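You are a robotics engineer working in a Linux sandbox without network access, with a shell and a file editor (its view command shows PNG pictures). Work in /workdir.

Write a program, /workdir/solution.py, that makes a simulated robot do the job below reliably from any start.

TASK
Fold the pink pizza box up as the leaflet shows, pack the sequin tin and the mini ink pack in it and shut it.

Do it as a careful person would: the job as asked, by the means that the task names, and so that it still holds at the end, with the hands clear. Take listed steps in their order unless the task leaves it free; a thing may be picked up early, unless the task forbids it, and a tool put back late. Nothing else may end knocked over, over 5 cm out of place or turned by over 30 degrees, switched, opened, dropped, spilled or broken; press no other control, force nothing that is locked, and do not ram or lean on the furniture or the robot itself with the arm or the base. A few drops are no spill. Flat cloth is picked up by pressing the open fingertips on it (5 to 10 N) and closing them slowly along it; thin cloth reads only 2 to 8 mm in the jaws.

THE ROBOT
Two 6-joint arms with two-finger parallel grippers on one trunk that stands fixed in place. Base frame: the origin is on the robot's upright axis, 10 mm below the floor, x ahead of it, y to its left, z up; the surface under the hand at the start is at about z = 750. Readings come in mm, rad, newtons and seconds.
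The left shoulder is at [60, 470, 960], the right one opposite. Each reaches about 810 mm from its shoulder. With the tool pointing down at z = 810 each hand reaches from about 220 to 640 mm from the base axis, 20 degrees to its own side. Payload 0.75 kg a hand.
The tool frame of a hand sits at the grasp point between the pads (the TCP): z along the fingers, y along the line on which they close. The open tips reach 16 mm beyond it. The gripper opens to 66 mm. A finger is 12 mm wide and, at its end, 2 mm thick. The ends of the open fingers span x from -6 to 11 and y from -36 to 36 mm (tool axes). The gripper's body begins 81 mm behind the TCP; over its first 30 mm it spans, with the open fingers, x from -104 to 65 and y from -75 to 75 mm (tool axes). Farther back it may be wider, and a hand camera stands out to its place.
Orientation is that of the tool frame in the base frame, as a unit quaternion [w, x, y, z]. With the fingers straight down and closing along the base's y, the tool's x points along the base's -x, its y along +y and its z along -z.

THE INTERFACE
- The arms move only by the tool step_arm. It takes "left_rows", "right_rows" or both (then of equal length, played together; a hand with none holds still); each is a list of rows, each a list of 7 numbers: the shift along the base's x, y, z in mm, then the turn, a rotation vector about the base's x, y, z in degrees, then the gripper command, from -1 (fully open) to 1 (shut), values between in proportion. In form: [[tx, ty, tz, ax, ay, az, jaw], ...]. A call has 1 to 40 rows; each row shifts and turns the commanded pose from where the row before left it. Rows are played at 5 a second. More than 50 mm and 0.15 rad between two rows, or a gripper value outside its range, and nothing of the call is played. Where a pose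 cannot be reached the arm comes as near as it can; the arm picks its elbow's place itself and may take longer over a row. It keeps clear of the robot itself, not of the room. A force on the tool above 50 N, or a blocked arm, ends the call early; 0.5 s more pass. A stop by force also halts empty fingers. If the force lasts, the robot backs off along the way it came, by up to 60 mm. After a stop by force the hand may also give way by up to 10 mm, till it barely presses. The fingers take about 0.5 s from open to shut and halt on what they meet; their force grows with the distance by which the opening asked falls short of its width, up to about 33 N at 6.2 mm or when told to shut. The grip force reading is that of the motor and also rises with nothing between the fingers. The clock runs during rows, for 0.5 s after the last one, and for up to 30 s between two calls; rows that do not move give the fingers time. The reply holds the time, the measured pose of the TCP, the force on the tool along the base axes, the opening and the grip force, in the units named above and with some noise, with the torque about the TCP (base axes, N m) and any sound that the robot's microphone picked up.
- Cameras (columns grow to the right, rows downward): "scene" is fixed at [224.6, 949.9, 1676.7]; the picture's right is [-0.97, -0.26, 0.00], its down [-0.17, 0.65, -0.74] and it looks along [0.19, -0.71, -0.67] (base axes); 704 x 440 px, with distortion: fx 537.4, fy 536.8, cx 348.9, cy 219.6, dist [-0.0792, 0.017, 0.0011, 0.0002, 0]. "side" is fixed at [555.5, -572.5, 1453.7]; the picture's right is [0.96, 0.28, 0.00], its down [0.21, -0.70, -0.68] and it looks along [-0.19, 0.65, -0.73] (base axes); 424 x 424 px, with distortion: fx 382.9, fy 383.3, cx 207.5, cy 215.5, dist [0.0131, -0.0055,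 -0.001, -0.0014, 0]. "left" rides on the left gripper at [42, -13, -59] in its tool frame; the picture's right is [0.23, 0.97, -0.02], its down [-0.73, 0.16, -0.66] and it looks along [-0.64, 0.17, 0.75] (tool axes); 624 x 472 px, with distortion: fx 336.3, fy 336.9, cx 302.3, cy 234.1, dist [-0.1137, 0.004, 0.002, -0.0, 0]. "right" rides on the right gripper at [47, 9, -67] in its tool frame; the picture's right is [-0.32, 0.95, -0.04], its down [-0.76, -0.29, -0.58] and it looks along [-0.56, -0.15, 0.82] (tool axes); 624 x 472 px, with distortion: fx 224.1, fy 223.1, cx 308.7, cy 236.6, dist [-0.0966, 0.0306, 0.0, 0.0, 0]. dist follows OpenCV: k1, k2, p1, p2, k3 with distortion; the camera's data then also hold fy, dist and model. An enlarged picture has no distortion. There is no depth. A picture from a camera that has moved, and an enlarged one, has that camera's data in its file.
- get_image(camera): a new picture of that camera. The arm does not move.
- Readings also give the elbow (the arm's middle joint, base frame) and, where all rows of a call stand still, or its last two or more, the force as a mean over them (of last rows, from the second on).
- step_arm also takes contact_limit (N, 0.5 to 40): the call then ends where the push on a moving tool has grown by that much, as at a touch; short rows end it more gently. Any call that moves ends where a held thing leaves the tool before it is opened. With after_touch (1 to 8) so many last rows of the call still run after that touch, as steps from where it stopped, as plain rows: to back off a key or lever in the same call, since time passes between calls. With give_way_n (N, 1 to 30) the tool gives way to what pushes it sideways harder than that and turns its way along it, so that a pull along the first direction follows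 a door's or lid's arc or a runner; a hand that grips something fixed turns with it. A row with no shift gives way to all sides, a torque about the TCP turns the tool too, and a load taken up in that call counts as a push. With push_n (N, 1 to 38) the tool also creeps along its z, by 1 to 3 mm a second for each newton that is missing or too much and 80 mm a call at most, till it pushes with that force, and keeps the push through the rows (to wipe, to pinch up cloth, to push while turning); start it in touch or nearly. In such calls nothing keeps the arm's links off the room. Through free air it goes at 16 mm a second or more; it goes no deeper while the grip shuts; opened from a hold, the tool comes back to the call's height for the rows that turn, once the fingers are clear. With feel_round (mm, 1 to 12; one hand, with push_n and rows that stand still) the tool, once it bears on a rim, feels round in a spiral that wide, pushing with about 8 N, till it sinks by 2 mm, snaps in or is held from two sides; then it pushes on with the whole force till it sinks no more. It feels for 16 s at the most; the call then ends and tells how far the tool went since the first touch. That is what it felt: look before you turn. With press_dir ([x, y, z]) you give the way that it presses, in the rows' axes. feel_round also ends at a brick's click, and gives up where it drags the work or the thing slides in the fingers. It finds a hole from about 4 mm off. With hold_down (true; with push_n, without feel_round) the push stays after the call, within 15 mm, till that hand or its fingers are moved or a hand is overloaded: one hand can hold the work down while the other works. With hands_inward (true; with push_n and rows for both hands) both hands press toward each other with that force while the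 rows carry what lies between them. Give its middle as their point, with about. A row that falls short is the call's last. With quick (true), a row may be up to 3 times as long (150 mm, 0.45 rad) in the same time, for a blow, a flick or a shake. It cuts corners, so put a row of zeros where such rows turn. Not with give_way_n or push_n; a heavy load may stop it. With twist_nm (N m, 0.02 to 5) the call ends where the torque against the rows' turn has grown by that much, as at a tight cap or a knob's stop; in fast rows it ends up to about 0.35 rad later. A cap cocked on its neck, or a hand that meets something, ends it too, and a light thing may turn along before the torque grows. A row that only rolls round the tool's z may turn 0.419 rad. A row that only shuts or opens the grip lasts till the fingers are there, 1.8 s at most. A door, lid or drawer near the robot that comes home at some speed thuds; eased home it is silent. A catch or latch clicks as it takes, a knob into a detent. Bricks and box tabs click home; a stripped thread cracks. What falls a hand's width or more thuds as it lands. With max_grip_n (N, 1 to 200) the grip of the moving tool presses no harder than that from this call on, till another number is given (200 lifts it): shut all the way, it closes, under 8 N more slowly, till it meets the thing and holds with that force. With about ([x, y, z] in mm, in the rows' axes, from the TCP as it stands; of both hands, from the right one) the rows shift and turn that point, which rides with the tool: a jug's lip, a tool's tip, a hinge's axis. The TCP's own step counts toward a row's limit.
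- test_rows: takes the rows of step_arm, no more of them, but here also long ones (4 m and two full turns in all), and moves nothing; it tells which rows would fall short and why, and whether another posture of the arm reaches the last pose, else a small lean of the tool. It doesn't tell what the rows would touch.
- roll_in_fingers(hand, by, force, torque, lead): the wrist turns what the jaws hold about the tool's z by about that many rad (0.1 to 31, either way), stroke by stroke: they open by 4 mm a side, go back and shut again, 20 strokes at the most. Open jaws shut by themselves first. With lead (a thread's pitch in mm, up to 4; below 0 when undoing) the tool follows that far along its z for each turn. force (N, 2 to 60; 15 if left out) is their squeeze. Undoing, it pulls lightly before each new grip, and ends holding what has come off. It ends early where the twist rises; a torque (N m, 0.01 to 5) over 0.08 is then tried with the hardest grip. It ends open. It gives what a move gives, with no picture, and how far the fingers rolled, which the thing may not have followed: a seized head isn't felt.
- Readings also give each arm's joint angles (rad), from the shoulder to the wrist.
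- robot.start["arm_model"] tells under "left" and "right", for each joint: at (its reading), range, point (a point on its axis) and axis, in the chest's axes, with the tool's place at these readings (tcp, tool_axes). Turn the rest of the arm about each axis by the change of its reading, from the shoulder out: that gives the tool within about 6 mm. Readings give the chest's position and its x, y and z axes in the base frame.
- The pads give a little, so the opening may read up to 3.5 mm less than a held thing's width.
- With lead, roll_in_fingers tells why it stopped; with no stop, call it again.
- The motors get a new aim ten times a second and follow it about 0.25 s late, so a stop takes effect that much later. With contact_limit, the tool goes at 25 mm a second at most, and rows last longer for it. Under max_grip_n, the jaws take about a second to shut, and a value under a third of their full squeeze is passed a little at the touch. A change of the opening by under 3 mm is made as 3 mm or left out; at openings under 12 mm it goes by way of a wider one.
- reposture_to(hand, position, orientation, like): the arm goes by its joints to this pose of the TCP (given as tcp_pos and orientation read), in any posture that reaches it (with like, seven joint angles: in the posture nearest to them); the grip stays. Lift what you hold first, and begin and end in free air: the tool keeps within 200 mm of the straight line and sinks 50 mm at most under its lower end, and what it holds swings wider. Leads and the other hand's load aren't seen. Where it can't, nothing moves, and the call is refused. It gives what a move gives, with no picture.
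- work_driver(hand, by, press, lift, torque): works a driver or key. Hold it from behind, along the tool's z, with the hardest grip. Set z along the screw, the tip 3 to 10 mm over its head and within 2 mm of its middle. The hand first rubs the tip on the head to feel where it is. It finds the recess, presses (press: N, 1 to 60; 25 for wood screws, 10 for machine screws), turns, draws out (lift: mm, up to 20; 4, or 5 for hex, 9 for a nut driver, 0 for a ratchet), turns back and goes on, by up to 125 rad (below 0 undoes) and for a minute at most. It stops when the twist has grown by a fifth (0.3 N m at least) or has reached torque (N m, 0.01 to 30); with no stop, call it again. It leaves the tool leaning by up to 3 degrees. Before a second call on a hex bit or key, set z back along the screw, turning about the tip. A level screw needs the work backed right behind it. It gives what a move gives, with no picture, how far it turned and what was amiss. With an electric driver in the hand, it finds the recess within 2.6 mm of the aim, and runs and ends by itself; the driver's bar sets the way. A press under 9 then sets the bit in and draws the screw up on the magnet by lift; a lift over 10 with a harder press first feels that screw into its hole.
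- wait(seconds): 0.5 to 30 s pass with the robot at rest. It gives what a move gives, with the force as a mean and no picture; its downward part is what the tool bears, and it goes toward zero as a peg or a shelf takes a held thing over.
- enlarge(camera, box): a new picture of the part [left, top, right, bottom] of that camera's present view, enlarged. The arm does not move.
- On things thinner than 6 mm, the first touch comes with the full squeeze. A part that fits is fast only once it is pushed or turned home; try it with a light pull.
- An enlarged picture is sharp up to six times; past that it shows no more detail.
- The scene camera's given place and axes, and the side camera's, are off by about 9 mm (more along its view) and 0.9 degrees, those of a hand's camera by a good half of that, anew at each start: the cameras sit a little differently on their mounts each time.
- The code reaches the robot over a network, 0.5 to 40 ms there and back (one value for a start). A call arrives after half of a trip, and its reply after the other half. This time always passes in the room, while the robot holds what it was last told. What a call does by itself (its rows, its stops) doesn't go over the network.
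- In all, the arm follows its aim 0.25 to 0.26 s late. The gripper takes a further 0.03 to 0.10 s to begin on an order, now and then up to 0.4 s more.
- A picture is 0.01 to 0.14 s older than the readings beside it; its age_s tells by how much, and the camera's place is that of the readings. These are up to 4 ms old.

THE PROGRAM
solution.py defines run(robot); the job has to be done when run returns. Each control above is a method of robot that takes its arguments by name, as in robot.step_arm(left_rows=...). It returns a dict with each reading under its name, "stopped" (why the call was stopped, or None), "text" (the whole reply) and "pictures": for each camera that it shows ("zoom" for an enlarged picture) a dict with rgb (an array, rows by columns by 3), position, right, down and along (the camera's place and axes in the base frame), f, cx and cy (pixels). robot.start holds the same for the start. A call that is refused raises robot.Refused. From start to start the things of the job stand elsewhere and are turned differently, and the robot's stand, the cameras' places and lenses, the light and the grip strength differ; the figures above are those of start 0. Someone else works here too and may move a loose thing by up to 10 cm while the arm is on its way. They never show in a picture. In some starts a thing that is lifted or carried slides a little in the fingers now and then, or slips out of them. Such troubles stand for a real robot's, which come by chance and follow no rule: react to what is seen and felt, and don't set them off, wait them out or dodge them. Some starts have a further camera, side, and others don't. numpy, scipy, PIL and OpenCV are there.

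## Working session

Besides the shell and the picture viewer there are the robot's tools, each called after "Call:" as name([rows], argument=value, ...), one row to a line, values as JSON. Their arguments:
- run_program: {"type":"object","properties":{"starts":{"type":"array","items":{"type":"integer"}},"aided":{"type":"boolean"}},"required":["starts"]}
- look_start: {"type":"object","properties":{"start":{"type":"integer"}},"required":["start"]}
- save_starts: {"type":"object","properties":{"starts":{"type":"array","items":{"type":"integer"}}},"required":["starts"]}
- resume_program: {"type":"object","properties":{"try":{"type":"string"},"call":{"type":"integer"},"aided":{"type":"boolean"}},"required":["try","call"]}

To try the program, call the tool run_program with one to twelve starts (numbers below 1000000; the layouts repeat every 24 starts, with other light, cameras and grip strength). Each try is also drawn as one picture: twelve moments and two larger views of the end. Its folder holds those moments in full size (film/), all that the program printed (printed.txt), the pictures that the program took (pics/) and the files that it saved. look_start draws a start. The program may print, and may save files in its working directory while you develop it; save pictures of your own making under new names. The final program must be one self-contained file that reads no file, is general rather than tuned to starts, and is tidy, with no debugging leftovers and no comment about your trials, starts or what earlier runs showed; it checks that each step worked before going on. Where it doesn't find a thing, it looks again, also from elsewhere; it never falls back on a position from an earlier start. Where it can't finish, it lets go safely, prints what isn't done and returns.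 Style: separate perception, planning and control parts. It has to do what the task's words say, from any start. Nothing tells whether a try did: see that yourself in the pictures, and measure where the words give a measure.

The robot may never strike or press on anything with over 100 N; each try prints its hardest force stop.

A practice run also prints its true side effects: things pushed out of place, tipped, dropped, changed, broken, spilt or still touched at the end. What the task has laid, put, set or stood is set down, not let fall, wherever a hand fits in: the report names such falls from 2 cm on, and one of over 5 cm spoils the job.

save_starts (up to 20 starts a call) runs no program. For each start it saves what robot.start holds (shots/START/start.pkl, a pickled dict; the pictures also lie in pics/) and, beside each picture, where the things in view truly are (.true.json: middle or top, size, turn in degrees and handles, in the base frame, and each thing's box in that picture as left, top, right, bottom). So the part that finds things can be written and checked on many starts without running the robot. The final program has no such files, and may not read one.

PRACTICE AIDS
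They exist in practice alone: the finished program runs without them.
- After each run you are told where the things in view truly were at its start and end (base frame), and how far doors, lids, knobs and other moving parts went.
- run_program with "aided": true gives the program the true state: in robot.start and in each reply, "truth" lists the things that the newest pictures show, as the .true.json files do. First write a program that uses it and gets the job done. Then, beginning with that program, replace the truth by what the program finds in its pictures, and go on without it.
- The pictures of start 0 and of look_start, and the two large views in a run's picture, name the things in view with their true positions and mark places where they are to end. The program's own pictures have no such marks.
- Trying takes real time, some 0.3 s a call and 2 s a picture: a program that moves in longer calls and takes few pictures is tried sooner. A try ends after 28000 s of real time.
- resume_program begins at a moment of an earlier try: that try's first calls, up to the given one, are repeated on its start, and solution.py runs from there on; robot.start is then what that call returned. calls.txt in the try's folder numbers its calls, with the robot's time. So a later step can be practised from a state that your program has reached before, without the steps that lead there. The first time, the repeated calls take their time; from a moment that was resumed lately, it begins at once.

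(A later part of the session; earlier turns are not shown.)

```bash
cd /workdir && cat src/b_perception.py | sed -n 331,600p
```

```text
            view, T = edges.view, survey.calibration.camera(edges.view)
            uv = view.project(T, self.grid)
            pixel = ((self.grid - T[:3, 3]) ** 2).sum(-1) / (T[2, 3] - self.z) / view.focal[0]
            wood = np.median(sample(view.logs, [edges.pixels + 6 * edges.normal]), 1)
            colours.append(np.where((view.shows(uv) & (pixel < 7))[..., None], sample(view.logs, uv) - wood, np.nan))
            slopes.append(2 * np.concatenate(np.gradient(colours[-1], axis=(0, 1)), -1))
        colour, slope = (np.ma.median(np.ma.masked_invalid(layers), 0).filled(0) for layers in (colours, slopes))
        return colour, np.linalg.norm(slope, axis=-1)

    def find_board(self, colour):
        green = (colour @ [-1, 1, 0] > 0.14) & (colour @ [0, 1, -1] > -0.36) & (colour[..., 0] < -0.3)
        green = cv2.morphologyEx((green & (self.grid[..., 0] < 640)).astype(np.uint8), cv2.MORPH_OPEN, np.ones((3, 3)))
        count, parts, stats, _ = cv2.connectedComponentsWithStats(cv2.dilate(green, np.ones((7, 7))))
        if count < 2:
            return Block(shift(), (0, 0))
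        cells = self.grid[(parts == 1 + stats[1:, cv2.CC_STAT_AREA].argmax()) & (green > 0)]
        middle, size, yaw = cv2.minAreaRect(cells[:, :2].astype(np.float32))
        return Block(shift(*middle, self.z + BOARD_HEIGHT) @ turn(Z, yaw), np.add(size, 2 * self.CELL))

    @staticmethod
    def find_front(points):
        """The line x = a + b y through most of the points."""
        best = (50, 0, 0)
        for b in np.arange(-0.6, 0.6, 0.01):
            votes = np.convolve(np.histogram(points[:, 0] - b * points[:, 1], 150, (0, 450))[0], np.ones(3), 'same')
            best = max(best, (votes.max(), 3 * votes.argmax() + 1.5, b))
        return best[1:]

    def inward(self, points):
        """How far points are from the front edge."""
        a, b = self.front
        return (points[..., 0] - a - b * points[..., 1]) / np.hypot(1, b)

    def distance(self, points):
        """How far points are from the board, from the leaflet, which leans back, and from the tubs."""
        leaflet, tubs = (np.interp(points[..., 1], self.grid[0, :, 1], foot) - points[..., 0]
                         for foot in (self.leaflet, self.tubs))
        height = points[..., 2] - self.z
        return np.minimum.reduce([leaflet + LEAFLET_SLOPE * height, self.board.distance(points),
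                                  np.maximum(tubs - 0.15 * height, height - TUB_HEIGHT)])


class Item:
    """A thing to be packed, known by the print on its top."""

    def __init__(self, name, size, rounding, patches):
        self.name, self.shape = name, Block(shift(), size, rounding)
        self.patches = [(Block(shift(x, y), (width, length), radius), np.log(np.add(rgb, 8)))
                        for x, y, width, length, radius, rgb in patches]
        cells = stamp(size[0] / 2, 1.5, 0)
        self.points = cells[self.shape.beside(cells) < 0]
        self.pattern = self.painted(self.points)

    def painted(self, points):
        """The print at these points, with zero mean and unit norm."""
        colours, on_top = np.zeros(points.shape), self.shape.beside(points) < 0
        for patch, colour in self.patches:
            colours += (colour - colours) * np.clip(0.5 - patch.beside(points) / 1.5, 0, 1)[..., None]
        colours = (colours - colours[on_top].mean()) * on_top[..., None]
        return colours / np.linalg.norm(colours)

    def spot(self, view, T, z, cell=2):
        """Where in one view something looks most like it: x, y, z, yaw and size in percent."""
        grid = table_grid(z, cell)[90:330, 60:560]
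        uv = view.project(T, grid)
        image, best = sample(view.logs, uv), (-1, None)
        inside = np.all((uv > 0) & (uv < view.size), -1)
        for yaw in range(0, 360, 15):
            cells = stamp(46, cell, yaw)
            pattern, mask = self.painted(cells), self.shape.beside(cells) < 0
            spread = correlate((image ** 2).sum(2), mask) - correlate(image.sum(2), mask) ** 2 / (3 * mask.sum())
            score = sum(correlate(image[..., c], pattern[..., c]) for c in range(3))
            score *= inside / np.sqrt(np.abs(spread) + 0.1 * mask.sum())
            if score.max() > best[0]:
                best = score.max(), np.r_[grid.reshape(-1, 3)[score.argmax()], yaw, 100]
        return best[1]

    def likeness(self, view, T, place):
        points = apply(shift(*place[:3]) @ turn(Z, place[3]), self.points * place[4] / 100)
        colours = sample(view.logs, [view.project(T, points)])[0]
        return (colours * self.pattern).sum() / np.sqrt((colours.var() + 0.01) * colours.size)

    def find(self, views, calibration, table):
        """The thing as a block, or None unless two of the views show it at the same place."""
        sights = [(view, calibration.camera(view)) for view in views]
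        z = table.z + BOARD_HEIGHT / 2 + self.shape.size[2]

        def cost(place):
            return (((place[2] - z) / 40) ** 2 + ((place[4] - 100) / 50) ** 2
                    - sum(max(self.likeness(*sight, place), 0) ** 3 for sight in sights))

        def fit_from(view, T):
            spot = self.spot(view, T, z)
            ray = np.r_[(spot[:3] - T[:3, 3]) / (z - T[2, 3]), 0, 0]
            start = min((spot + rise * ray for rise in range(-10, 13, 2)), key=cost)
            simplex = start + 3 * np.eye(6, 5, -1)
            return minimize(cost, start, method='Nelder-Mead', options={'initial_simplex': simplex, 'xatol': 0.05})

        place = min((fit_from(*sight) for sight in sights), key=lambda fit: fit.fun).x
        self.last = [self.likeness(*sight, place) for sight in sights]
        if sorted(self.likeness(*sight, place) for sight in sights)[-2] < 0.55:
            return None
        scale = place[4] / 100
        return Block(shift(*place[:3]) @ turn(Z, place[3]), self.shape.size * scale, self.shape.rounding * scale)


TIN = Item('sequin tin', (50, 50, 16), 25, [
    (0, 0, 60, 60, 0, (215, 215, 220)), (0, 0, 42.5, 42.5, 21.2, (65, 78, 140)),
    (0, 0.7, 29, 5, 0, (155, 160, 195)), (0, 12, 7, 7, 3.5, (220, 200, 130))])
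INK_PACK = Item('mini ink pack', (77, 42.5, 17), 0, [
    (0, 0, 90, 60, 0, (220, 185, 135)), (-15.3, 3.6, 29, 29, 3, (70, 58, 58)), (15.3, 3.6, 29, 29, 3, (70, 58, 58)),
    (-15.3, 3.6, 24, 24, 2, (185, 60, 75)), (15.3, 3.6, 24, 24, 2, (235, 140, 175))])
ITEMS = (TIN, INK_PACK)


class Tracker:
    """Fits the half-folded box to views from calibrated cameras. Reaches and tolerances are in mm."""

    def __init__(self, views, calibration, pink_levels, near):
        self.sights = []
        for view in views:
            T = calibration.camera(view)
            self.sights.append((view, T, view.focal[0] / np.linalg.norm(T[:3, 3] - near)))
        self.masks = [(np.clip((view.pink - pink_levels[view.camera]) / 0.04, -1, 1) * (view.robot == 0))[::4, ::4]
                      for view in views]

    def overlap(self, corners):
        """How much more pink than other things there is in the silhouette."""
        total = 0
        for (view, T, scale), mask in zip(self.sights, self.masks):
            shape = np.zeros(mask.shape, np.uint8)
            for outline in np.split(view.project(T, corners).astype(np.int32), CORNER_COUNTS[:-1]):
                cv2.fillConvexPoly(shape, outline, 1, shift=2)
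            total += mask[shape > 0].sum() / scale ** 2
        return total

    def slide(self, box):
        """Slides and turns the box onto the pink."""
        corners = apply(inv(box.frame), box.all_corners())
        moves = np.array([(x, y, a / 3) for x in (0, -1, 1) for y in (0, -1, 1) for a in (0, -1, 1)])
        place, step = np.array([box['x'], box['y'], box['yaw']]), 48
        while step > 2:
            best = np.argmax([self.overlap(apply(shift(x, y, box['z']) @ turn(Z, yaw), corners))
                              for x, y, yaw in place + step * moves])
            place, step = place + step * moves[best], step if best else step / 2
        return box.but(zip(('x', 'y', 'yaw'), place))

    def edges(self, box, reach, without):
        return [Edges(view, T, box, max(1, round(reach * scale)), without) for view, T, scale in self.sights]

    def support(self, box, without=(), tolerance=1.5):
        """For each panel: how many of its edge points should show, and how many of them do."""
        expected = found = np.zeros(len(PANELS))
        for edges, (_, T, scale) in zip(self.edges(box, tolerance + 1, without), self.sights):
            closeness = np.exp(-0.5 * (edges.misses(T, box) / scale / tolerance) ** 2)
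            expected = expected + np.bincount(edges.expected, minlength=len(PANELS))
            found = found + np.bincount(edges.panels, closeness, len(PANELS))
        return expected, found

    def evidence(self, box, without=(), tolerance=1.5):
        expected, found = self.support(box, without, tolerance)
        return found.sum() - 0.3 * expected.sum()

    def refine(self, box, spreads, reaches, without=()):
        """Adjusts the values named in `spreads` till the edges fit."""
        def changed(x):
            return box.but({key: box[key] + d for key, d in zip(spreads, x)})

        def residuals(x):
            moved = changed(x)
            return np.concatenate([soften(edges.misses(T, moved) / scale, max(0.8, reach / 4))
                                   * np.where(edges.outline, 1, 0.5) for edges, (_, T, scale) in zip(found, self.sights)])

        x = np.zeros(len(spreads))
        for reach in reaches:
            found = self.edges(changed(x), reach, without)
            x = solve(residuals, list(spreads.values()), x)
        return changed(x)

    def scan(self, box, names, afresh):
        """Tries all angles of these creases from the base outward; afresh, without the panels still to come."""
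        names = [name for name in HINGES if name in names]
        for i, name in enumerate(names):
            without = hanging_on(names[i + 1:]) if afresh else ()
            box = max((box.but({name: angle}) for angle in (box[name], *range(0, 125, 4))),
                      key=lambda bent: self.evidence(bent, without, 2) - 0.02 * abs(bent[name] - box[name]))
            box = self.refine(box, {name: 3}, (3,), without)
        return box

    def locate(self, starts, without=()):
        """The place that fits best, searched from these."""
        return max((self.refine(start, PLACE_SPREADS, (16, 8, 4, 2), without) for start in (*starts, *map(self.slide, starts))),
                   key=lambda moved: self.evidence(moved, without))

    def has_moved(self, box):
        moved = self.locate([box])
        return (np.abs(moved.all_corners() - box.all_corners()).max() > 8
                and self.evidence(moved) > max(self.evidence(box), 0) + 30)

    def track(self, box, expected, locked):
        """The box as it is now, and the share of its edges that show.

        `expected` holds the values that the last action should have changed, `locked` the creases that cannot move.
        """
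        def polish(box):
            bent = [name for name in HINGES if abs(box[name]) > 1 and name not in locked]
            return self.refine(box, {**PLACE_SPREADS, **dict.fromkeys(bent, 2)}, (4, 2))

        angles = {name: expected[name] for name in HINGES if name in expected}
        located = self.locate([box.but(expected)] + [box] * ('x' in expected), hanging_on(angles))
        guesses = [located.but(angles)] + [located.but({name: box[name] for name in angles})] * (len(angles) > 1)
        guesses += [self.scan(located, angles, True)] * (len(angles) > 1)
        box = max((polish(self.scan(guess, angles, False)) for guess in guesses), key=self.evidence)
        amiss = [name for name, e, f in zip(PANELS, *self.support(box)) if f < 0.4 * e - 3]
        amiss = {*amiss, *(PANELS[name].parent for name in amiss)} - {'base', *locked}
        if amiss:
            box = max((box, *(polish(self.scan(box, amiss, afresh)) for afresh in (False, True))),
                      key=lambda guess: self.evidence(guess) + 5 * (guess is box))
        expected, found = self.support(box)
        return box, found.sum() / max(expected.sum(), 150)


class Eyes:
    """Takes pictures."""

    def __init__(self, robot, rig):
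        self.robot, self.rig = robot, rig
        self.calibration, self.pink_levels = Calibration(), {}
        self.wide = {camera: View(camera, picture, robot.start) for camera, picture in robot.start['pictures'].items()}
        self.fixed = [camera for camera in self.wide if camera not in SHOULDER]

    def view(self, camera):
        return View(camera, self.robot.get_image(camera=camera)['pictures'][camera], self.rig.reply)

    def close_up(self, camera, points, margin=45):
        """A view that is enlarged round these points."""
        wide = self.wide[camera]
        T = self.calibration.seat(wide)
        if camera in SHOULDER:
            T = self.calibration.hand(camera, self.rig.joints(camera)) @ T
        uv = wide.project(T, points)
        pad = margin * wide.focal[0] / np.linalg.norm(points.mean(0) - T[:3, 3])
        share = max(((np.ptp(uv, axis=0) + 2 * pad) / wide.size).max(), 1 / 6)
        if share > 0.75:
            return self.view(camera)
        size = wide.size * share
        corner = np.clip((uv.min(0) + uv.max(0) - size) / 2, 0, wide.size - size)
        reply = self.robot.enlarge(camera=camera, box=[int(v) for v in (*corner, *(corner + size))])
        return View(camera, reply['pictures']['zoom'], self.rig.reply)

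    def tracker(self, cameras, corners, margin):
        views = [self.close_up(camera, corners, margin) for camera in cameras if camera in self.pink_levels]
        return Tracker(views, self.calibration, self.pink_levels, corners.mean(0))
```

```bash
cd /workdir && cat src/d_planning.py
```

```text
from b_perception import *
from c_control import *
# ======================================================================================
# Planning: the hands' ways, from the box as it was last seen
# ======================================================================================

TOP = CARD / 2
GRIP_DEPTH = 11
LEAST_FOR_FORK = 14
SLOTS = {TIN: 29, INK_PACK: -35}
SURVEY = {LEFT: [(-150, 35, -150, 330), (180, 0, 0, 220), (-90, 0, 0, 180), (-90, 20, 180, 110),
                 (-90, 25, -90, 130), (-90, 20, 0, 110), (0, 0, 0, 170), (90, 0, 0, 130), (90, 25, 90, 170)],
          RIGHT: [(150, 35, 150, 330), (170, 15, -120, 220), (90, 20, 180, 130), (90, 30, -90, 140),
                  (90, 15, 0, 130), (60, 0, 0, 220), (-10, 15, -120, 180), (45, 22, -135, 200), (115, 27, -75, 220)]}
SURVEY_AIMS = [(380, 170), (380, 300), (380, 20)]
BOX_SEARCH = [(-95, 12, -80, 270), (-150, 30, -150, 330), (0, 0, 0, 260)]
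ITEM_SEARCH = [(-40, 15, -120, 160, 150), (120, 8, -140, 170, 150), (150, 35, 150, 330, 600), (30, 0, 0, 280, 600)]
PARKED = {LEFT: shift(330, 480, 1020) @ attitude(-45), RIGHT: shift(330, -260, 990) @ attitude(90, 15, -105)}


def viewpoint(arm, seat, target, turned, height):
    """A pose of this attitude, `height` over the target, from which the hand's camera sees it."""
    camera = turned @ seat
    place = target - camera[:3, 3] + camera[:3, 2] * (height + camera[2, 3]) / camera[2, 2]
    place[:2] = np.clip(place[:2], (290, -430), (450, 600))
    outward = (place - SHOULDER[arm.hand]) * [1, 1, 0]
    place += unit(outward) * max(0, 330 - np.linalg.norm(outward))
    for _ in range(50):
        q = arm.solve(shift(*place) @ turned)
        if q is not None and q[2] > 0.7:
            break
        place -= 10 * unit(outward)
    return shift(*place) @ turned


class Springback:
    """A crease keeps a share of its bend beyond the first few degrees. The share is learnt from the folds made."""

    ELASTIC = 10

    def __init__(self):
        self.share = 0.64

    def rest(self, peak):
        return self.share * (peak - self.ELASTIC)

    def peak(self, rest):
        return self.ELASTIC + rest / self.share

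    def learn(self, peak, rest):
        if 0.45 * peak < rest < 0.9 * peak:
            self.share += 0.7 * (rest / (peak - self.ELASTIC) - self.share)


class Straddle:
    """Poses of a hand whose jaws close across a crease, one finger inside it and one outside."""

    def __init__(self, box, name, flip, along=0):
        outline = apply(PANELS[name].unhinge, PANELS[name].corners)
        self.length, self.flip = outline[:, 0].max(), flip
        self.hinge = box.hinge(name) @ shift(y=outline[outline[:, 0] > self.length - 1, 1].mean() + along)

    def at(self, x, z, tilt=0, beside=0, skew=0):
        """The point `beside` the hand's middle (outward) is at x, z.

        The wrist tilts inward by `tilt` and leans along the crease by `skew`.
        """
        return (self.hinge @ shift(x, 0, z) @ turn(Y, -tilt) @ shift(x=-beside)
                @ turn(X, skew) @ attitude(-90 * self.flip))


def plan_prying(hand, angle, start_tilt=-2.0, tilt=42, push=22, inset=6):
    """One fingertip holds the card down at the crease; the other pinches the flap's edge and lifts it."""
    edge = hand.length * cos(angle)
    gap, x = edge + inset, -inset - 4
    held, outer_tip = gap - 1.2, hand.flip * gap / 2

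    def outer(x, z, tilt):
        return hand.at(x, z, tilt, gap / 2)

    def inner(x, z, tilt, width):
        return hand.at(x, z, tilt, -width / 2)

    def lifting(tilts, width):
        return [Way(inner(x, TOP, t, width), push=push - max(0, t - 15) / 4, at=-outer_tip) for t in tilts]

    ready = Way(outer(edge + 6, 6, -7), gap)
    meet = [Way(outer(edge + out, -TOP, t), push=6, at=outer_tip, speed=3, spin=1.5)
            for out, t in ((6, -7), (-2.5, -7), (-4, start_tilt))]
    meet += [Way(inner(x, TOP, start_tilt, gap), push=force, at=-0.8 * outer_tip) for force in (push / 2, push, push)]
    lift = lifting((*np.arange(start_tilt, 0.1, 0.3), 0.5, 1.4, *np.arange(3, 22, 1.5)), held)
    lift_on = lifting(np.arange(22, tilt + 0.1, 2), held - 3)
    leave = [Way(inner(x, TOP + 1, tilt, held), gap + 5, 4, -outer_tip), Way(inner(x, 3, tilt * 0.4, held), spin=3),
             Way(inner(x + 4, 12, tilt * 0.4, held), speed=4), Way(inner(x + 4, 50, 0, held))]
    return [ready], meet, lift, lift_on, leave


class Fork:
    """The jaws close on the two faces of a half-raised flap, which turns it in line with the fingers."""

    def __init__(self, hand, angle, lean):
        self.hand = hand
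        self.depth = depth = min(24, (hand.length * sin(angle) - 1) / cos(lean))
        touch = depth * np.tan(np.radians(90 + lean - angle)) + CARD
        gap = min(OPEN, touch + 24)
        self.ready = [Way(self.holding(angle, lean, gap, 8) @ shift(z=-depth - 8), gap)]
        self.ways = [Way(self.holding(angle, lean, gap, 8), speed=6)]
        for width in np.arange(gap - 3.3, 12, -3.3):
            slack = max(0, width - touch)
            turned = 90 + lean - np.degrees(np.arctan2(width - slack - CARD, depth))
            self.ways += [Way(self.holding(turned, lean, width, 8 * slack / (gap - touch)), width, speed=8)]
        self.ways += [Way(self.holding(90 + lean, lean), SHUT, speed=8)] * 3

    def holding(self, angle, tilt, width=0, out=0):
        edge = self.hand.length * np.array([cos(angle), sin(angle)]) + (out, 0)
        return self.hand.at(*edge, tilt, width / 2) @ shift(z=self.depth)


def plan_wall_fold(hand, angle, lean, peak, rest):
    fork = Fork(hand, angle, lean)
    bend = [Way(shift(z=1) @ fork.holding(a, a - 90)) for a in np.linspace(90 + lean, peak, 14)]
    back = [Way(shift(z=1) @ fork.holding(a, a - 90)) for a in np.linspace(peak, rest, 11)]
    return fork.ready, fork.ways + bend, back + plan_leaving(back[-1].T, fork.depth)


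def plan_raising(box, flip, peak=65, lean=-35, end_lean=-38):
    """Takes the front flap by its end and draws the front wall up by it."""
    fork = Fork(Straddle(box, 'inner wall', flip), box['inner wall'], lean)
    held = inv(box.but({'inner wall': 90 + lean}).placed['inner wall']) @ fork.ways[-1].T

    def way(front, slope):
        bent = box.but({'front wall': front, 'inner wall': slope - front})
        return Way(bent.placed['inner wall'] @ held, speed=5)

    lift = [way(peak * t, 90 + lean + (end_lean - lean) * t * t) for t in np.linspace(0, 1, 12)]
    back = [way(peak * (1 - 0.45 * t), 90 + end_lean + (lean - end_lean) * t) for t in np.linspace(0, 1, 6)]
    return fork.ready, fork.ways + lift, back + plan_leaving(back[-1].T, fork.depth)


def on_edge(box, name, point, depth, skew=0, flip=1):
    """The hand on the two faces of a panel, `depth` past a point (flat x, y) of its edge.

    Without skew the fingers point at the panel's crease; skew turns them in the panel's plane.
    """
    flat = shift(*point) @ pose(PANELS[name].hinge[:3, :3]) @ turn(Z, skew)
    return box.placed[name] @ flat @ turn(Y, 90) @ attitude(90 * flip) @ shift(z=depth)


def plan_taking(T, depth, gap=26):
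    return [Way(T @ shift(z=-depth - 12), gap)], [Way(T, speed=10)] + [Way(T, SHUT)] * 4


def plan_leaving(T, depth, gap=26):
    return [Way(T, gap)] * 3 + [Way(T @ shift(z=-depth - 15), speed=12)]


def slide_between(box, goal, steps=8):
    """The motions that take the box, step by step, to its goal."""
    start, end = (apply(b.frame, 50 * Y) for b in (box, goal))
    return np.array([shift(*start + t * (end - start)) @ turn(Z, t * wrap(goal['yaw'] - box['yaw'])) @ shift(*-start)
                     for t in np.linspace(0, 1, steps)])


def plan_carry(box, goal, side, skew, flip, lift=5):
    """Takes the box by a side wall to its goal."""
    start = on_edge(box, side + ' side', (SIDES[side] * (HALF_WIDTH + WALL), 20), 26, skew, flip)
    path = slide_between(box, goal) @ start
    ready, take = plan_taking(start, 26)
    carry = [Way(shift(z=lift) @ T, speed=12, spin=4) for T in path]
    return ready, take + carry + [Way(path[-1], speed=6)] + plan_leaving(path[-1], 26)


def plan_drag(box, goal, y, turned, push=14):
    """Slides the flat card to its goal under two fingertips."""
    ready, press = plan_pressing(box, 0, y, turned, OPEN, push)
    path = slide_between(box, goal) @ press[0].T
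    return ready, press + [Way(T, push=push, speed=8, spin=3) for T in path] + [Way(shift(z=30) @ path[-1], speed=10)]


def plans_to_move(box, goal):
    walls = [side for side in ('right', 'left') if box[side + ' side'] > 65]
    if walls:
        return [plan_carry(box, goal, side, skew, flip) for skew in (0, 20, -20) for side in walls for flip in (1, -1)]
    return [plan_drag(box, goal, y, attitude(yaw, lean, yaw))
            for y in (50, 150) for lean in (0, 20, -20) for yaw in (-90, 90, 0, 180)]


def plan_pressing(box, x, y, turned, gap, push):
    """Two fingertips hold the flat card down."""
    T = box.frame @ shift(x, y, TOP + 6 * abs(turned[2, 0])) @ turned
    return [Way(shift(z=9) @ T, gap)], [Way(T, speed=3)] + [Way(T, push=push)] * 2


def plan_ear(box, name, peak, rest, flip):
    """Takes an ear by its faces from above and turns it about its crease."""
    side, end, _ = name.split()
    s, e = SIDES[side], 1 if end == 'back' else -1
    upright = box.but({side + ' side': max(box[side + ' side'], 84)})

    def holding(angle):
        return on_edge(upright.but({name: angle}), name, (s * 131.7, e * 98), 22, -90 * s * e, flip)

    fold = [Way(holding(a), spin=8) for a in np.linspace(box[name], peak, 19)]
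    back = [Way(holding(a), spin=8) for a in np.linspace(peak, rest, 8)]
    return (*plan_taking(fold[0].T, 22), fold, back + plan_leaving(back[-1].T, 22))


def plan_rolling(box, skew, lever=42):
    """One finger pushes the front flap up and rolls it over; then the jaws clamp the doubled wall."""
    hand = Straddle(box, 'front wall', -1, -25)

    def way(x, z, lean, width=OPEN, **more):
        return Way(hand.at(x, z, -lean, -width / 2, skew * (1 - (lean / 45) ** 2)), width, **more)

    def tip(angle):
        return -(lever + angle / 60) * sin(angle) - angle / 36, WALL + lever * cos(angle)

    first = box['front wall']
    ready = way(112, 90 * sin(first), 42, 24)
    sweep = [way(90 * cos(a), 90 * sin(a), 42, width, speed=6) for a, width in np.linspace((first, 24), (88, 48), 7)]
    roll = [way(*tip(a), np.interp(a, (50, 90, 140), (42, 22, 0)), min(OPEN, 44 + a / 2.5), speed=4)
            for a in range(20, 158, 8)]
    narrow = [way(*tip(156), 0, width, speed=4) for width in range(60, 25, -6)]
    clamp = [way(-12, 13, 0, 18), *[Way(way(-5.6, 13, 0, 6.4).T, 4.5)] * 4]
    leave = [Way(clamp[0].T, 24)] * 3 + [Way(shift(z=60) @ clamp[0].T, speed=12)]
    return [ready], sweep, roll, narrow, clamp, leave


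def plan_latching(box):
    """The shut fingers press on top of the doubled front wall, harder and harder."""
    def over(y, z):
        return box.frame @ shift(58, y, z) @ attitude(-105, 45, 72)

    press = [Way(over(-64, 57), push=force) for force in range(10, 41, 5)]
    return ([Way(over(20, 80), SHUT)], [Way(over(-64, 66)), Way(over(-64, 57), speed=3)], press,
            [Way(over(-64, 70)), Way(over(30, 90))])


def plan_steadying(box, side, y, skew, flip, angle=90.5, push=6, depth=26):
    """Holds a side wall upright, and the box down by it."""
    name = side + ' side'
    start, end = (on_edge(b, name, (SIDES[side] * (HALF_WIDTH + WALL), y), depth, skew * SIDES[side], flip)
                  for b in (box, box.but({name: angle})))
    ready, take = plan_taking(start, depth)
    return ready, take + [Way(end, speed=3), Way(end, push=push)], plan_leaving(end, depth)


def tipped(box, angle):
    """The motion that tips the tray over its back edge."""
    edge = box.frame @ shift(y=HALF_LENGTH)
    return edge @ turn(X, -angle) @ inv(edge)


def plan_tipping(box, yaw, peak=91):
    """Takes the tray by its front wall and tips it up against the back wall, which lies on the table."""
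    start = box.frame @ shift(0, 2.4 - HALF_LENGTH, WALL - 26) @ attitude(yaw)
    tip = [Way(tipped(box, a) @ start, push=3) for a in np.linspace(0, peak, 19)]
    return (*plan_taking(start, 26), tip, [Way(way.T) for way in tip[::-1]] + plan_leaving(start, 26))


def plan_pinning(box, push=16):
    """Both fingers, lying low, hold the tray down by the top of its front wall."""
    T = box.frame @ shift(0, 17 - HALF_LENGTH, WALL + 6) @ attitude(90, 55, -90)
    return [Way(shift(z=12) @ T, 50)], [Way(T, speed=3)] + [Way(T, push=push)] * 2, [Way(shift(z=6) @ T), Way(T @ shift(z=-75))]


def plan_wing(box, side, peak, rest, flip, skew=70, depth=18):
    """Takes a wing by its front corner, the fingers nearly along its crease, and turns it."""
    name, s = side + ' lid wing', SIDES[side]

    def holding(angle):
        return on_edge(box.but({name: angle}), name, (s * 116, 219), depth, s * skew, flip)

    fold = [Way(holding(a), spin=8) for a in np.linspace(box[name] + 15, peak, 21)]
    back = [Way(holding(a)) for a in np.linspace(peak, rest + 10, 24)]
    return (*plan_taking(fold[0].T, depth), fold, back + plan_leaving(back[-1].T, depth, 34))


def plan_flap(box, peak, rest, flip, low=15, depth=24):
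    """Takes the lid's flap by its end, tips the box back by it, and bends it against the table."""
    slope = box['back wall'] + box['lid']

    def holding(angle, share):
        T = on_edge(box.but({'lid flap': angle}), 'lid flap', (0, 282.7), depth, 0, flip)
        return tipped(box, share * (slope - low)) @ T

    first = box['lid flap']
    fold = [Way(holding(first + t * (peak - first), t)) for t in np.linspace(0, 1, 16)]
    back = [Way(holding(rest + t * (peak - rest), t)) for t in np.linspace(1, 0, 10)]
    return (*plan_taking(fold[0].T, depth), fold, back + plan_leaving(back[-1].T, depth))


def tray_walls(box):
    return [Block(box.frame @ turn(Z, yaw) @ shift(inner + 12, 0, WALL), (24, 170))
            for yaw, inner in ((0, 81), (90, 62), (180, 81), (270, 60))]


def lies_in(thing, box):
    x, y, z = apply(inv(box.frame), thing.top)
    return abs(x) < HALF_WIDTH - 18 and abs(y) < HALF_LENGTH - 20 and z < thing.size[2] + 8


def plan_setting_down(box, size, x, yaw, lean):
    end = box.frame @ shift(x, 4, TOP + size[2] - GRIP_DEPTH) @ attitude(yaw, lean, yaw)
    high = shift(z=WALL + 10) @ end
    return ([Way(high, size[1])], [Way(shift(z=10) @ end, speed=10), Way(end, push=1, speed=3)],
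            [Way(end, min(OPEN, size[1] + 8))] * 4 + [Way(high, speed=10)])


def plan_fetching(thing, box, high, spin):
    """Takes a thing, turns it by `spin` on a low way to the tray, and lifts it over the front wall."""
    start = pose((turn(Z, -spin) @ high)[:3, :3], thing.top - GRIP_DEPTH * Z)
    outside = high[:3, 3] - 135 * box.frame[:3, 1]
    path = np.linspace(start[:3, 3], outside, 12)
    beside_tray = min(wall.beside(path).min() for wall in tray_walls(box)) < 28
    path[:, 2] = outside[2] if beside_tray else start[2, 3] + 25
    carry = [Way(pose((turn(Z, a) @ start)[:3, :3], point), speed=15) for a, point in zip(np.linspace(0, spin, 12), path)]
    return ([Way(shift(z=35) @ start, min(OPEN, thing.size[1] + 15))], [Way(start, speed=6)], carry,
            [Way(pose(high[:3, :3], outside), speed=12), Way(high, speed=15)])


def plan_closing(box, flip, lever=52):
    """One finger pushes the lid up and over; the other comes to stand behind the back wall."""
    hand = Straddle(box, 'back wall', flip)

    def way(wall, lid, lean=None, off=TOP):
        x, _, z = apply(inv(hand.hinge) @ box.but({'back wall': wall, 'lid': lid}).placed['lid'],
                        (0, HALF_LENGTH + WALL + lever, -off))
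        if lean is None:
            lean = np.degrees(np.arccos(max(cos(60), (2 - x) / 65)))
        width = np.interp(wall, (60, 90), (30, OPEN))
        return Way(hand.at(x, z, -lean, -width / 2), width, speed=5)

    wall, lid = box['back wall'], box['lid']
    ready = way(wall, lid, 66, 12)
    up = [way(a, lid, np.interp(a, (wall, 90), (66, 60))) for a in np.linspace(wall, 90, 8)]
    over = [way(90, a) for a in np.linspace(lid, 60, 13)]
    down = [way(90, a) for a in np.linspace(60, 77, 8)]
    home = [way(90, a) for a in np.linspace(77, 90, 5)]
    return [Way(ready.T @ shift(z=-75), ready.jaw)], [ready] + up + over, down, home, [Way(home[-1].T @ shift(z=-50))]


def plan_tucking(box, lever=22, bend=122):
    """The fingertips push the lid's flap in and follow it down into the tray."""
    def way(lid, flap, off=0):
        panel = box.but({'back wall': 90, 'lid': lid, 'lid flap': flap}).placed['lid flap']
        point = apply(panel, (0, 238.6 + lever, -TOP - 2 - off))
        return Way(pose((box.frame @ attitude(90, 55, -90))[:3, :3], point), 50, speed=5)

    first = box['lid flap']
    push = [way(60, a) for a in np.linspace(first, bend, 10)]
    down = [way(a, bend) for a in np.linspace(60, 77, 8)]
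    ready = way(60, first, 15)
    return [Way(ready.T @ shift(z=-50), 50)], [ready] + push, down, [Way(down[-1].T @ shift(z=-30))]


# ---- The steps of each stage: a hand, and the plans that it may choose from, the most liked first. ----

def straddles(box, name):
    return sorted((Straddle(box, name, flip) for flip in (1, -1)), key=lambda hand: -hand.at(0, 0)[1, 0])


def prying_step(box, name):
    return LEFT, [plan_prying(hand, box[name]) for hand in straddles(box, name)]


def wall_step(box, name, angle, peak, rest):
    leans = {max(angle - 90, min(angle - slope, -10)) for slope in (48, 44)}
    return LEFT, [plan_wall_fold(hand, angle, lean, peak, rest) for lean in sorted(leans) for hand in straddles(box, name)]


def wall_peak(angle, card):
    return min(card.peak(88), 137) if angle > 36 else 100


def side_wall_steps(box, name, card):
    """What is left to do: prying the wall off the table, bending it upright, and bending it past that."""
    angle, steps = box[name], []
    if angle < LEAST_FOR_FORK:
        steps.append(prying_step(box, name))
        angle = card.rest(44)
    for _ in range(1 + (angle <= 36)):
        peak = wall_peak(angle, card)
        steps.append(wall_step(box, name, angle, peak, card.rest(peak)))
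        angle = max(card.rest(peak), 45)
    return steps


def holding_step(box):
    return RIGHT, [plan_pressing(box, 25, -160, attitude(*turned), 4, 13) for turned in ((-30, 44, -90), (-15, 40, -95))]


def ear_step(box, name, peak, rest):
    return LEFT, [plan_ear(box, name, peak, rest, flip) for flip in (1, -1)]


def raising_steps(box):
    return [(LEFT, [plan_pressing(box, 0, 15, attitude(yaw, 38, 90), 4, 14) for yaw in (90, 45, 0)]),
            (RIGHT, [plan_raising(box, flip) for flip in (1, -1)])]


def rolling_steps(box):
    return [(LEFT, [plan_steadying(box, 'right', 28, 30, flip) for flip in (1, -1)]),
            (RIGHT, [plan_rolling(box, skew) for skew in (24, 30)]), (LEFT, [plan_latching(box)])]


def tipping_step(box):
    return LEFT, [plan_tipping(box, yaw) for yaw in (0, 180)]


def wing_step(box, side, peak, rest):
    return LEFT, [plan_wing(box, side, peak, rest, flip * SIDES[side]) for flip in (1, -1)]


def flap_step(box, peak, rest):
    return LEFT, [plan_flap(box, peak, rest, flip) for flip in (-1, 1)]


def setting_step(box, size, x):
    return RIGHT, [plan_setting_down(box, size, x, yaw + flip, lean * cos(flip))
                   for lean in (0, 10, 16, 22, 28, 33) for yaw in (-90, -100, -110) for flip in (0, 180)]


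def closing_steps(box):
    return [(RIGHT, [plan_pinning(box)]), (LEFT, [plan_closing(box, flip) for flip in (1, -1)]), (RIGHT, [plan_tucking(box)])]


def remoteness(places, x, y, yaw):
    return np.linalg.norm(np.c_[places[:, :2] - (x, y), 3 * wrap(places[:, 2] - yaw)], axis=1)


class Workspace:
    """Judges plans by their margin in mm: to the joints' limits, the robot's platform and what is on the table."""

    ENOUGH, AMPLE = 5, 18

    def __init__(self, arms, table):
        self.arms, self.table = arms, table
        self.things, self.packed = {}, []

    def move_packed(self, motion):
        for item in self.packed:
            thing = self.things[item]
            self.things[item] = Block(motion @ thing.frame, thing.size, thing.rounding)

    def free(self, points, blocks=None):
        if blocks is None:
            blocks = [block for item, block in self.things.items() if item not in self.packed]
        return np.minimum.reduce([self.table.distance(points), *(block.distance(points) for block in blocks)])

    def hand_margins(self, hand, plan, motions=np.eye(4)[None], blocks=None):
        ways = [way for part in plan for way in part]
        jaws = np.array(list(accumulate((way.jaw for way in ways), lambda a, b: a if b is None else b)))
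        T = motions[:, None] @ np.array([shift(z=60) @ ways[0].T] + [way.T for way in ways])
        q = self.arms[hand].joints_at(T)
        joints = 120 * np.minimum(q - JOINT_LOW, JOINT_HIGH - q).min((1, 2))
        joints[np.abs(np.diff(q, axis=1)).max((1, 2)) > 2] = -99
        some = np.linspace(0, len(ways) - 1, min(len(ways), 24)).astype(int)
        T, outline = T[:, some + 1], np.array([hand_outline(jaw) for jaw in jaws[some]])
        points = outline @ T[..., :3, :3].swapaxes(2, 3) + T[..., None, :3, 3]
        platform = np.maximum(points[..., 0] - PLATFORM_FRONT, points[..., 2] - PLATFORM_TOP)
        on_table = np.where(points[..., 2] < self.table.z + 3, self.table.inward(points) + 5, np.inf)
        return np.minimum(joints, np.minimum.reduce([self.free(points, blocks), platform, on_table]).min((1, 2)))

    def box_margins(self, box, motions):
        """The card is to be clear of other things, with its base and lid well on the table."""
        def moved(points):
            return points @ motions[:, :3, :3].swapaxes(1, 2) + motions[:, None, :3, 3]

        points = place_points(box, EDGE_PANEL[::5], EDGE_POINT[::5])
        borne = self.table.inward(moved(apply(box.frame, [(0, 0, 0), (0, 180, 0)]))) - (60, 20)
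        return np.minimum(self.free(moved(points)).min(1), borne.min(1))

    def choose(self, hand, plans, blocks=None):
        """The first plan with enough margin, else the one with most; and that margin."""
        best = None, -np.inf
        for plan in plans:
            margin = self.hand_margins(hand, plan, blocks=blocks)[0]
            best = max(best, (plan, margin), key=lambda choice: choice[1])
            if margin > self.ENOUGH:
                break
        return best

    def margins(self, box, steps, motions, floor=-25):
        margins = np.minimum(self.box_margins(box, motions), self.AMPLE)
        for hand, plans in steps:
            left = margins > floor
            margins[left] = np.minimum(margins[left], np.max([self.hand_margins(hand, plan, motions[left]) for plan in plans], 0))
        return margins

    def rate_places(self, box, steps):
        """Places (x, y, yaw) for the box with their margins for these steps, and their merits given the way there."""
        flat = max(box['left side'], box['right side']) < 65
        yaws = wrap(box['yaw'] + np.array([0, -8, 8, -16, 16])) if flat else range(-36, 37, 8)
        places = np.array([(x, y, yaw) for x in range(290, 500, 12) for y in range(20, 320, 20) for yaw in yaws])
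        motions = np.array([shift(x, y, box['z']) @ turn(Z, yaw) for x, y, yaw in places]) @ inv(box.frame)
        margins = self.margins(box, steps, motions)
        return places, margins, margins - (0.06 if flat else 0.01) * remoteness(places, box['x'], box['y'], box['yaw'] * flat)

    def plan_room(self, box, steps):
        """A better place for the box to do these steps at and a plan to move it there, or None if it may stay."""
        now = self.margins(box, steps, np.eye(4)[None])[0]
        if now > self.ENOUGH:
            return None
        places, margins, merits = self.rate_places(box, steps)
        if margins[merits.argmax()] < now + 4:
            return None
        leeway = min(0, self.box_margins(box, np.eye(4)[None])[0]) - 10
        for place in places[np.argsort(remoteness(places, *places[merits.argmax()]) - 8 * np.maximum(margins, -25))[:200]]:
            goal = box.but(zip(('x', 'y', 'yaw'), place))
            if self.box_margins(box, slide_between(box, goal)).min() > leeway:
                plan, margin = self.choose(LEFT, plans_to_move(box, goal))
                if margin > 0:
                    return goal, plan
        return None

    def plan_packing(self, item, box):
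        """The plans to fetch an item and to set it down that have most margin together."""
        thing, others = self.things[item], [block for other, block in self.things.items() if other is not item]
        best = -10, None, None
        for setting in setting_step(box, thing.size, SLOTS[item])[1]:
            high = setting[0][0].T
            limit = min(self.hand_margins(RIGHT, setting, blocks=others + tray_walls(box))[0], self.ENOUGH)
            spins = np.arange(-360, 361, 15 if thing.rounding else 180) + wrap(bearing(high[:3, 1]) - 90 - thing.yaw, 180)
            if limit > best[0]:
                plans = (plan_fetching(thing, box, high, spin) for spin in sorted(spins, key=abs))
                fetching, margin = self.choose(RIGHT, plans, others)
                best = max(best, (min(margin, limit), fetching, setting), key=lambda choice: choice[0])
        self.last = best[0]
        if best[1] is None:
            raise Trouble(f'the {item.name} is out of reach')
        return best[1:]
```

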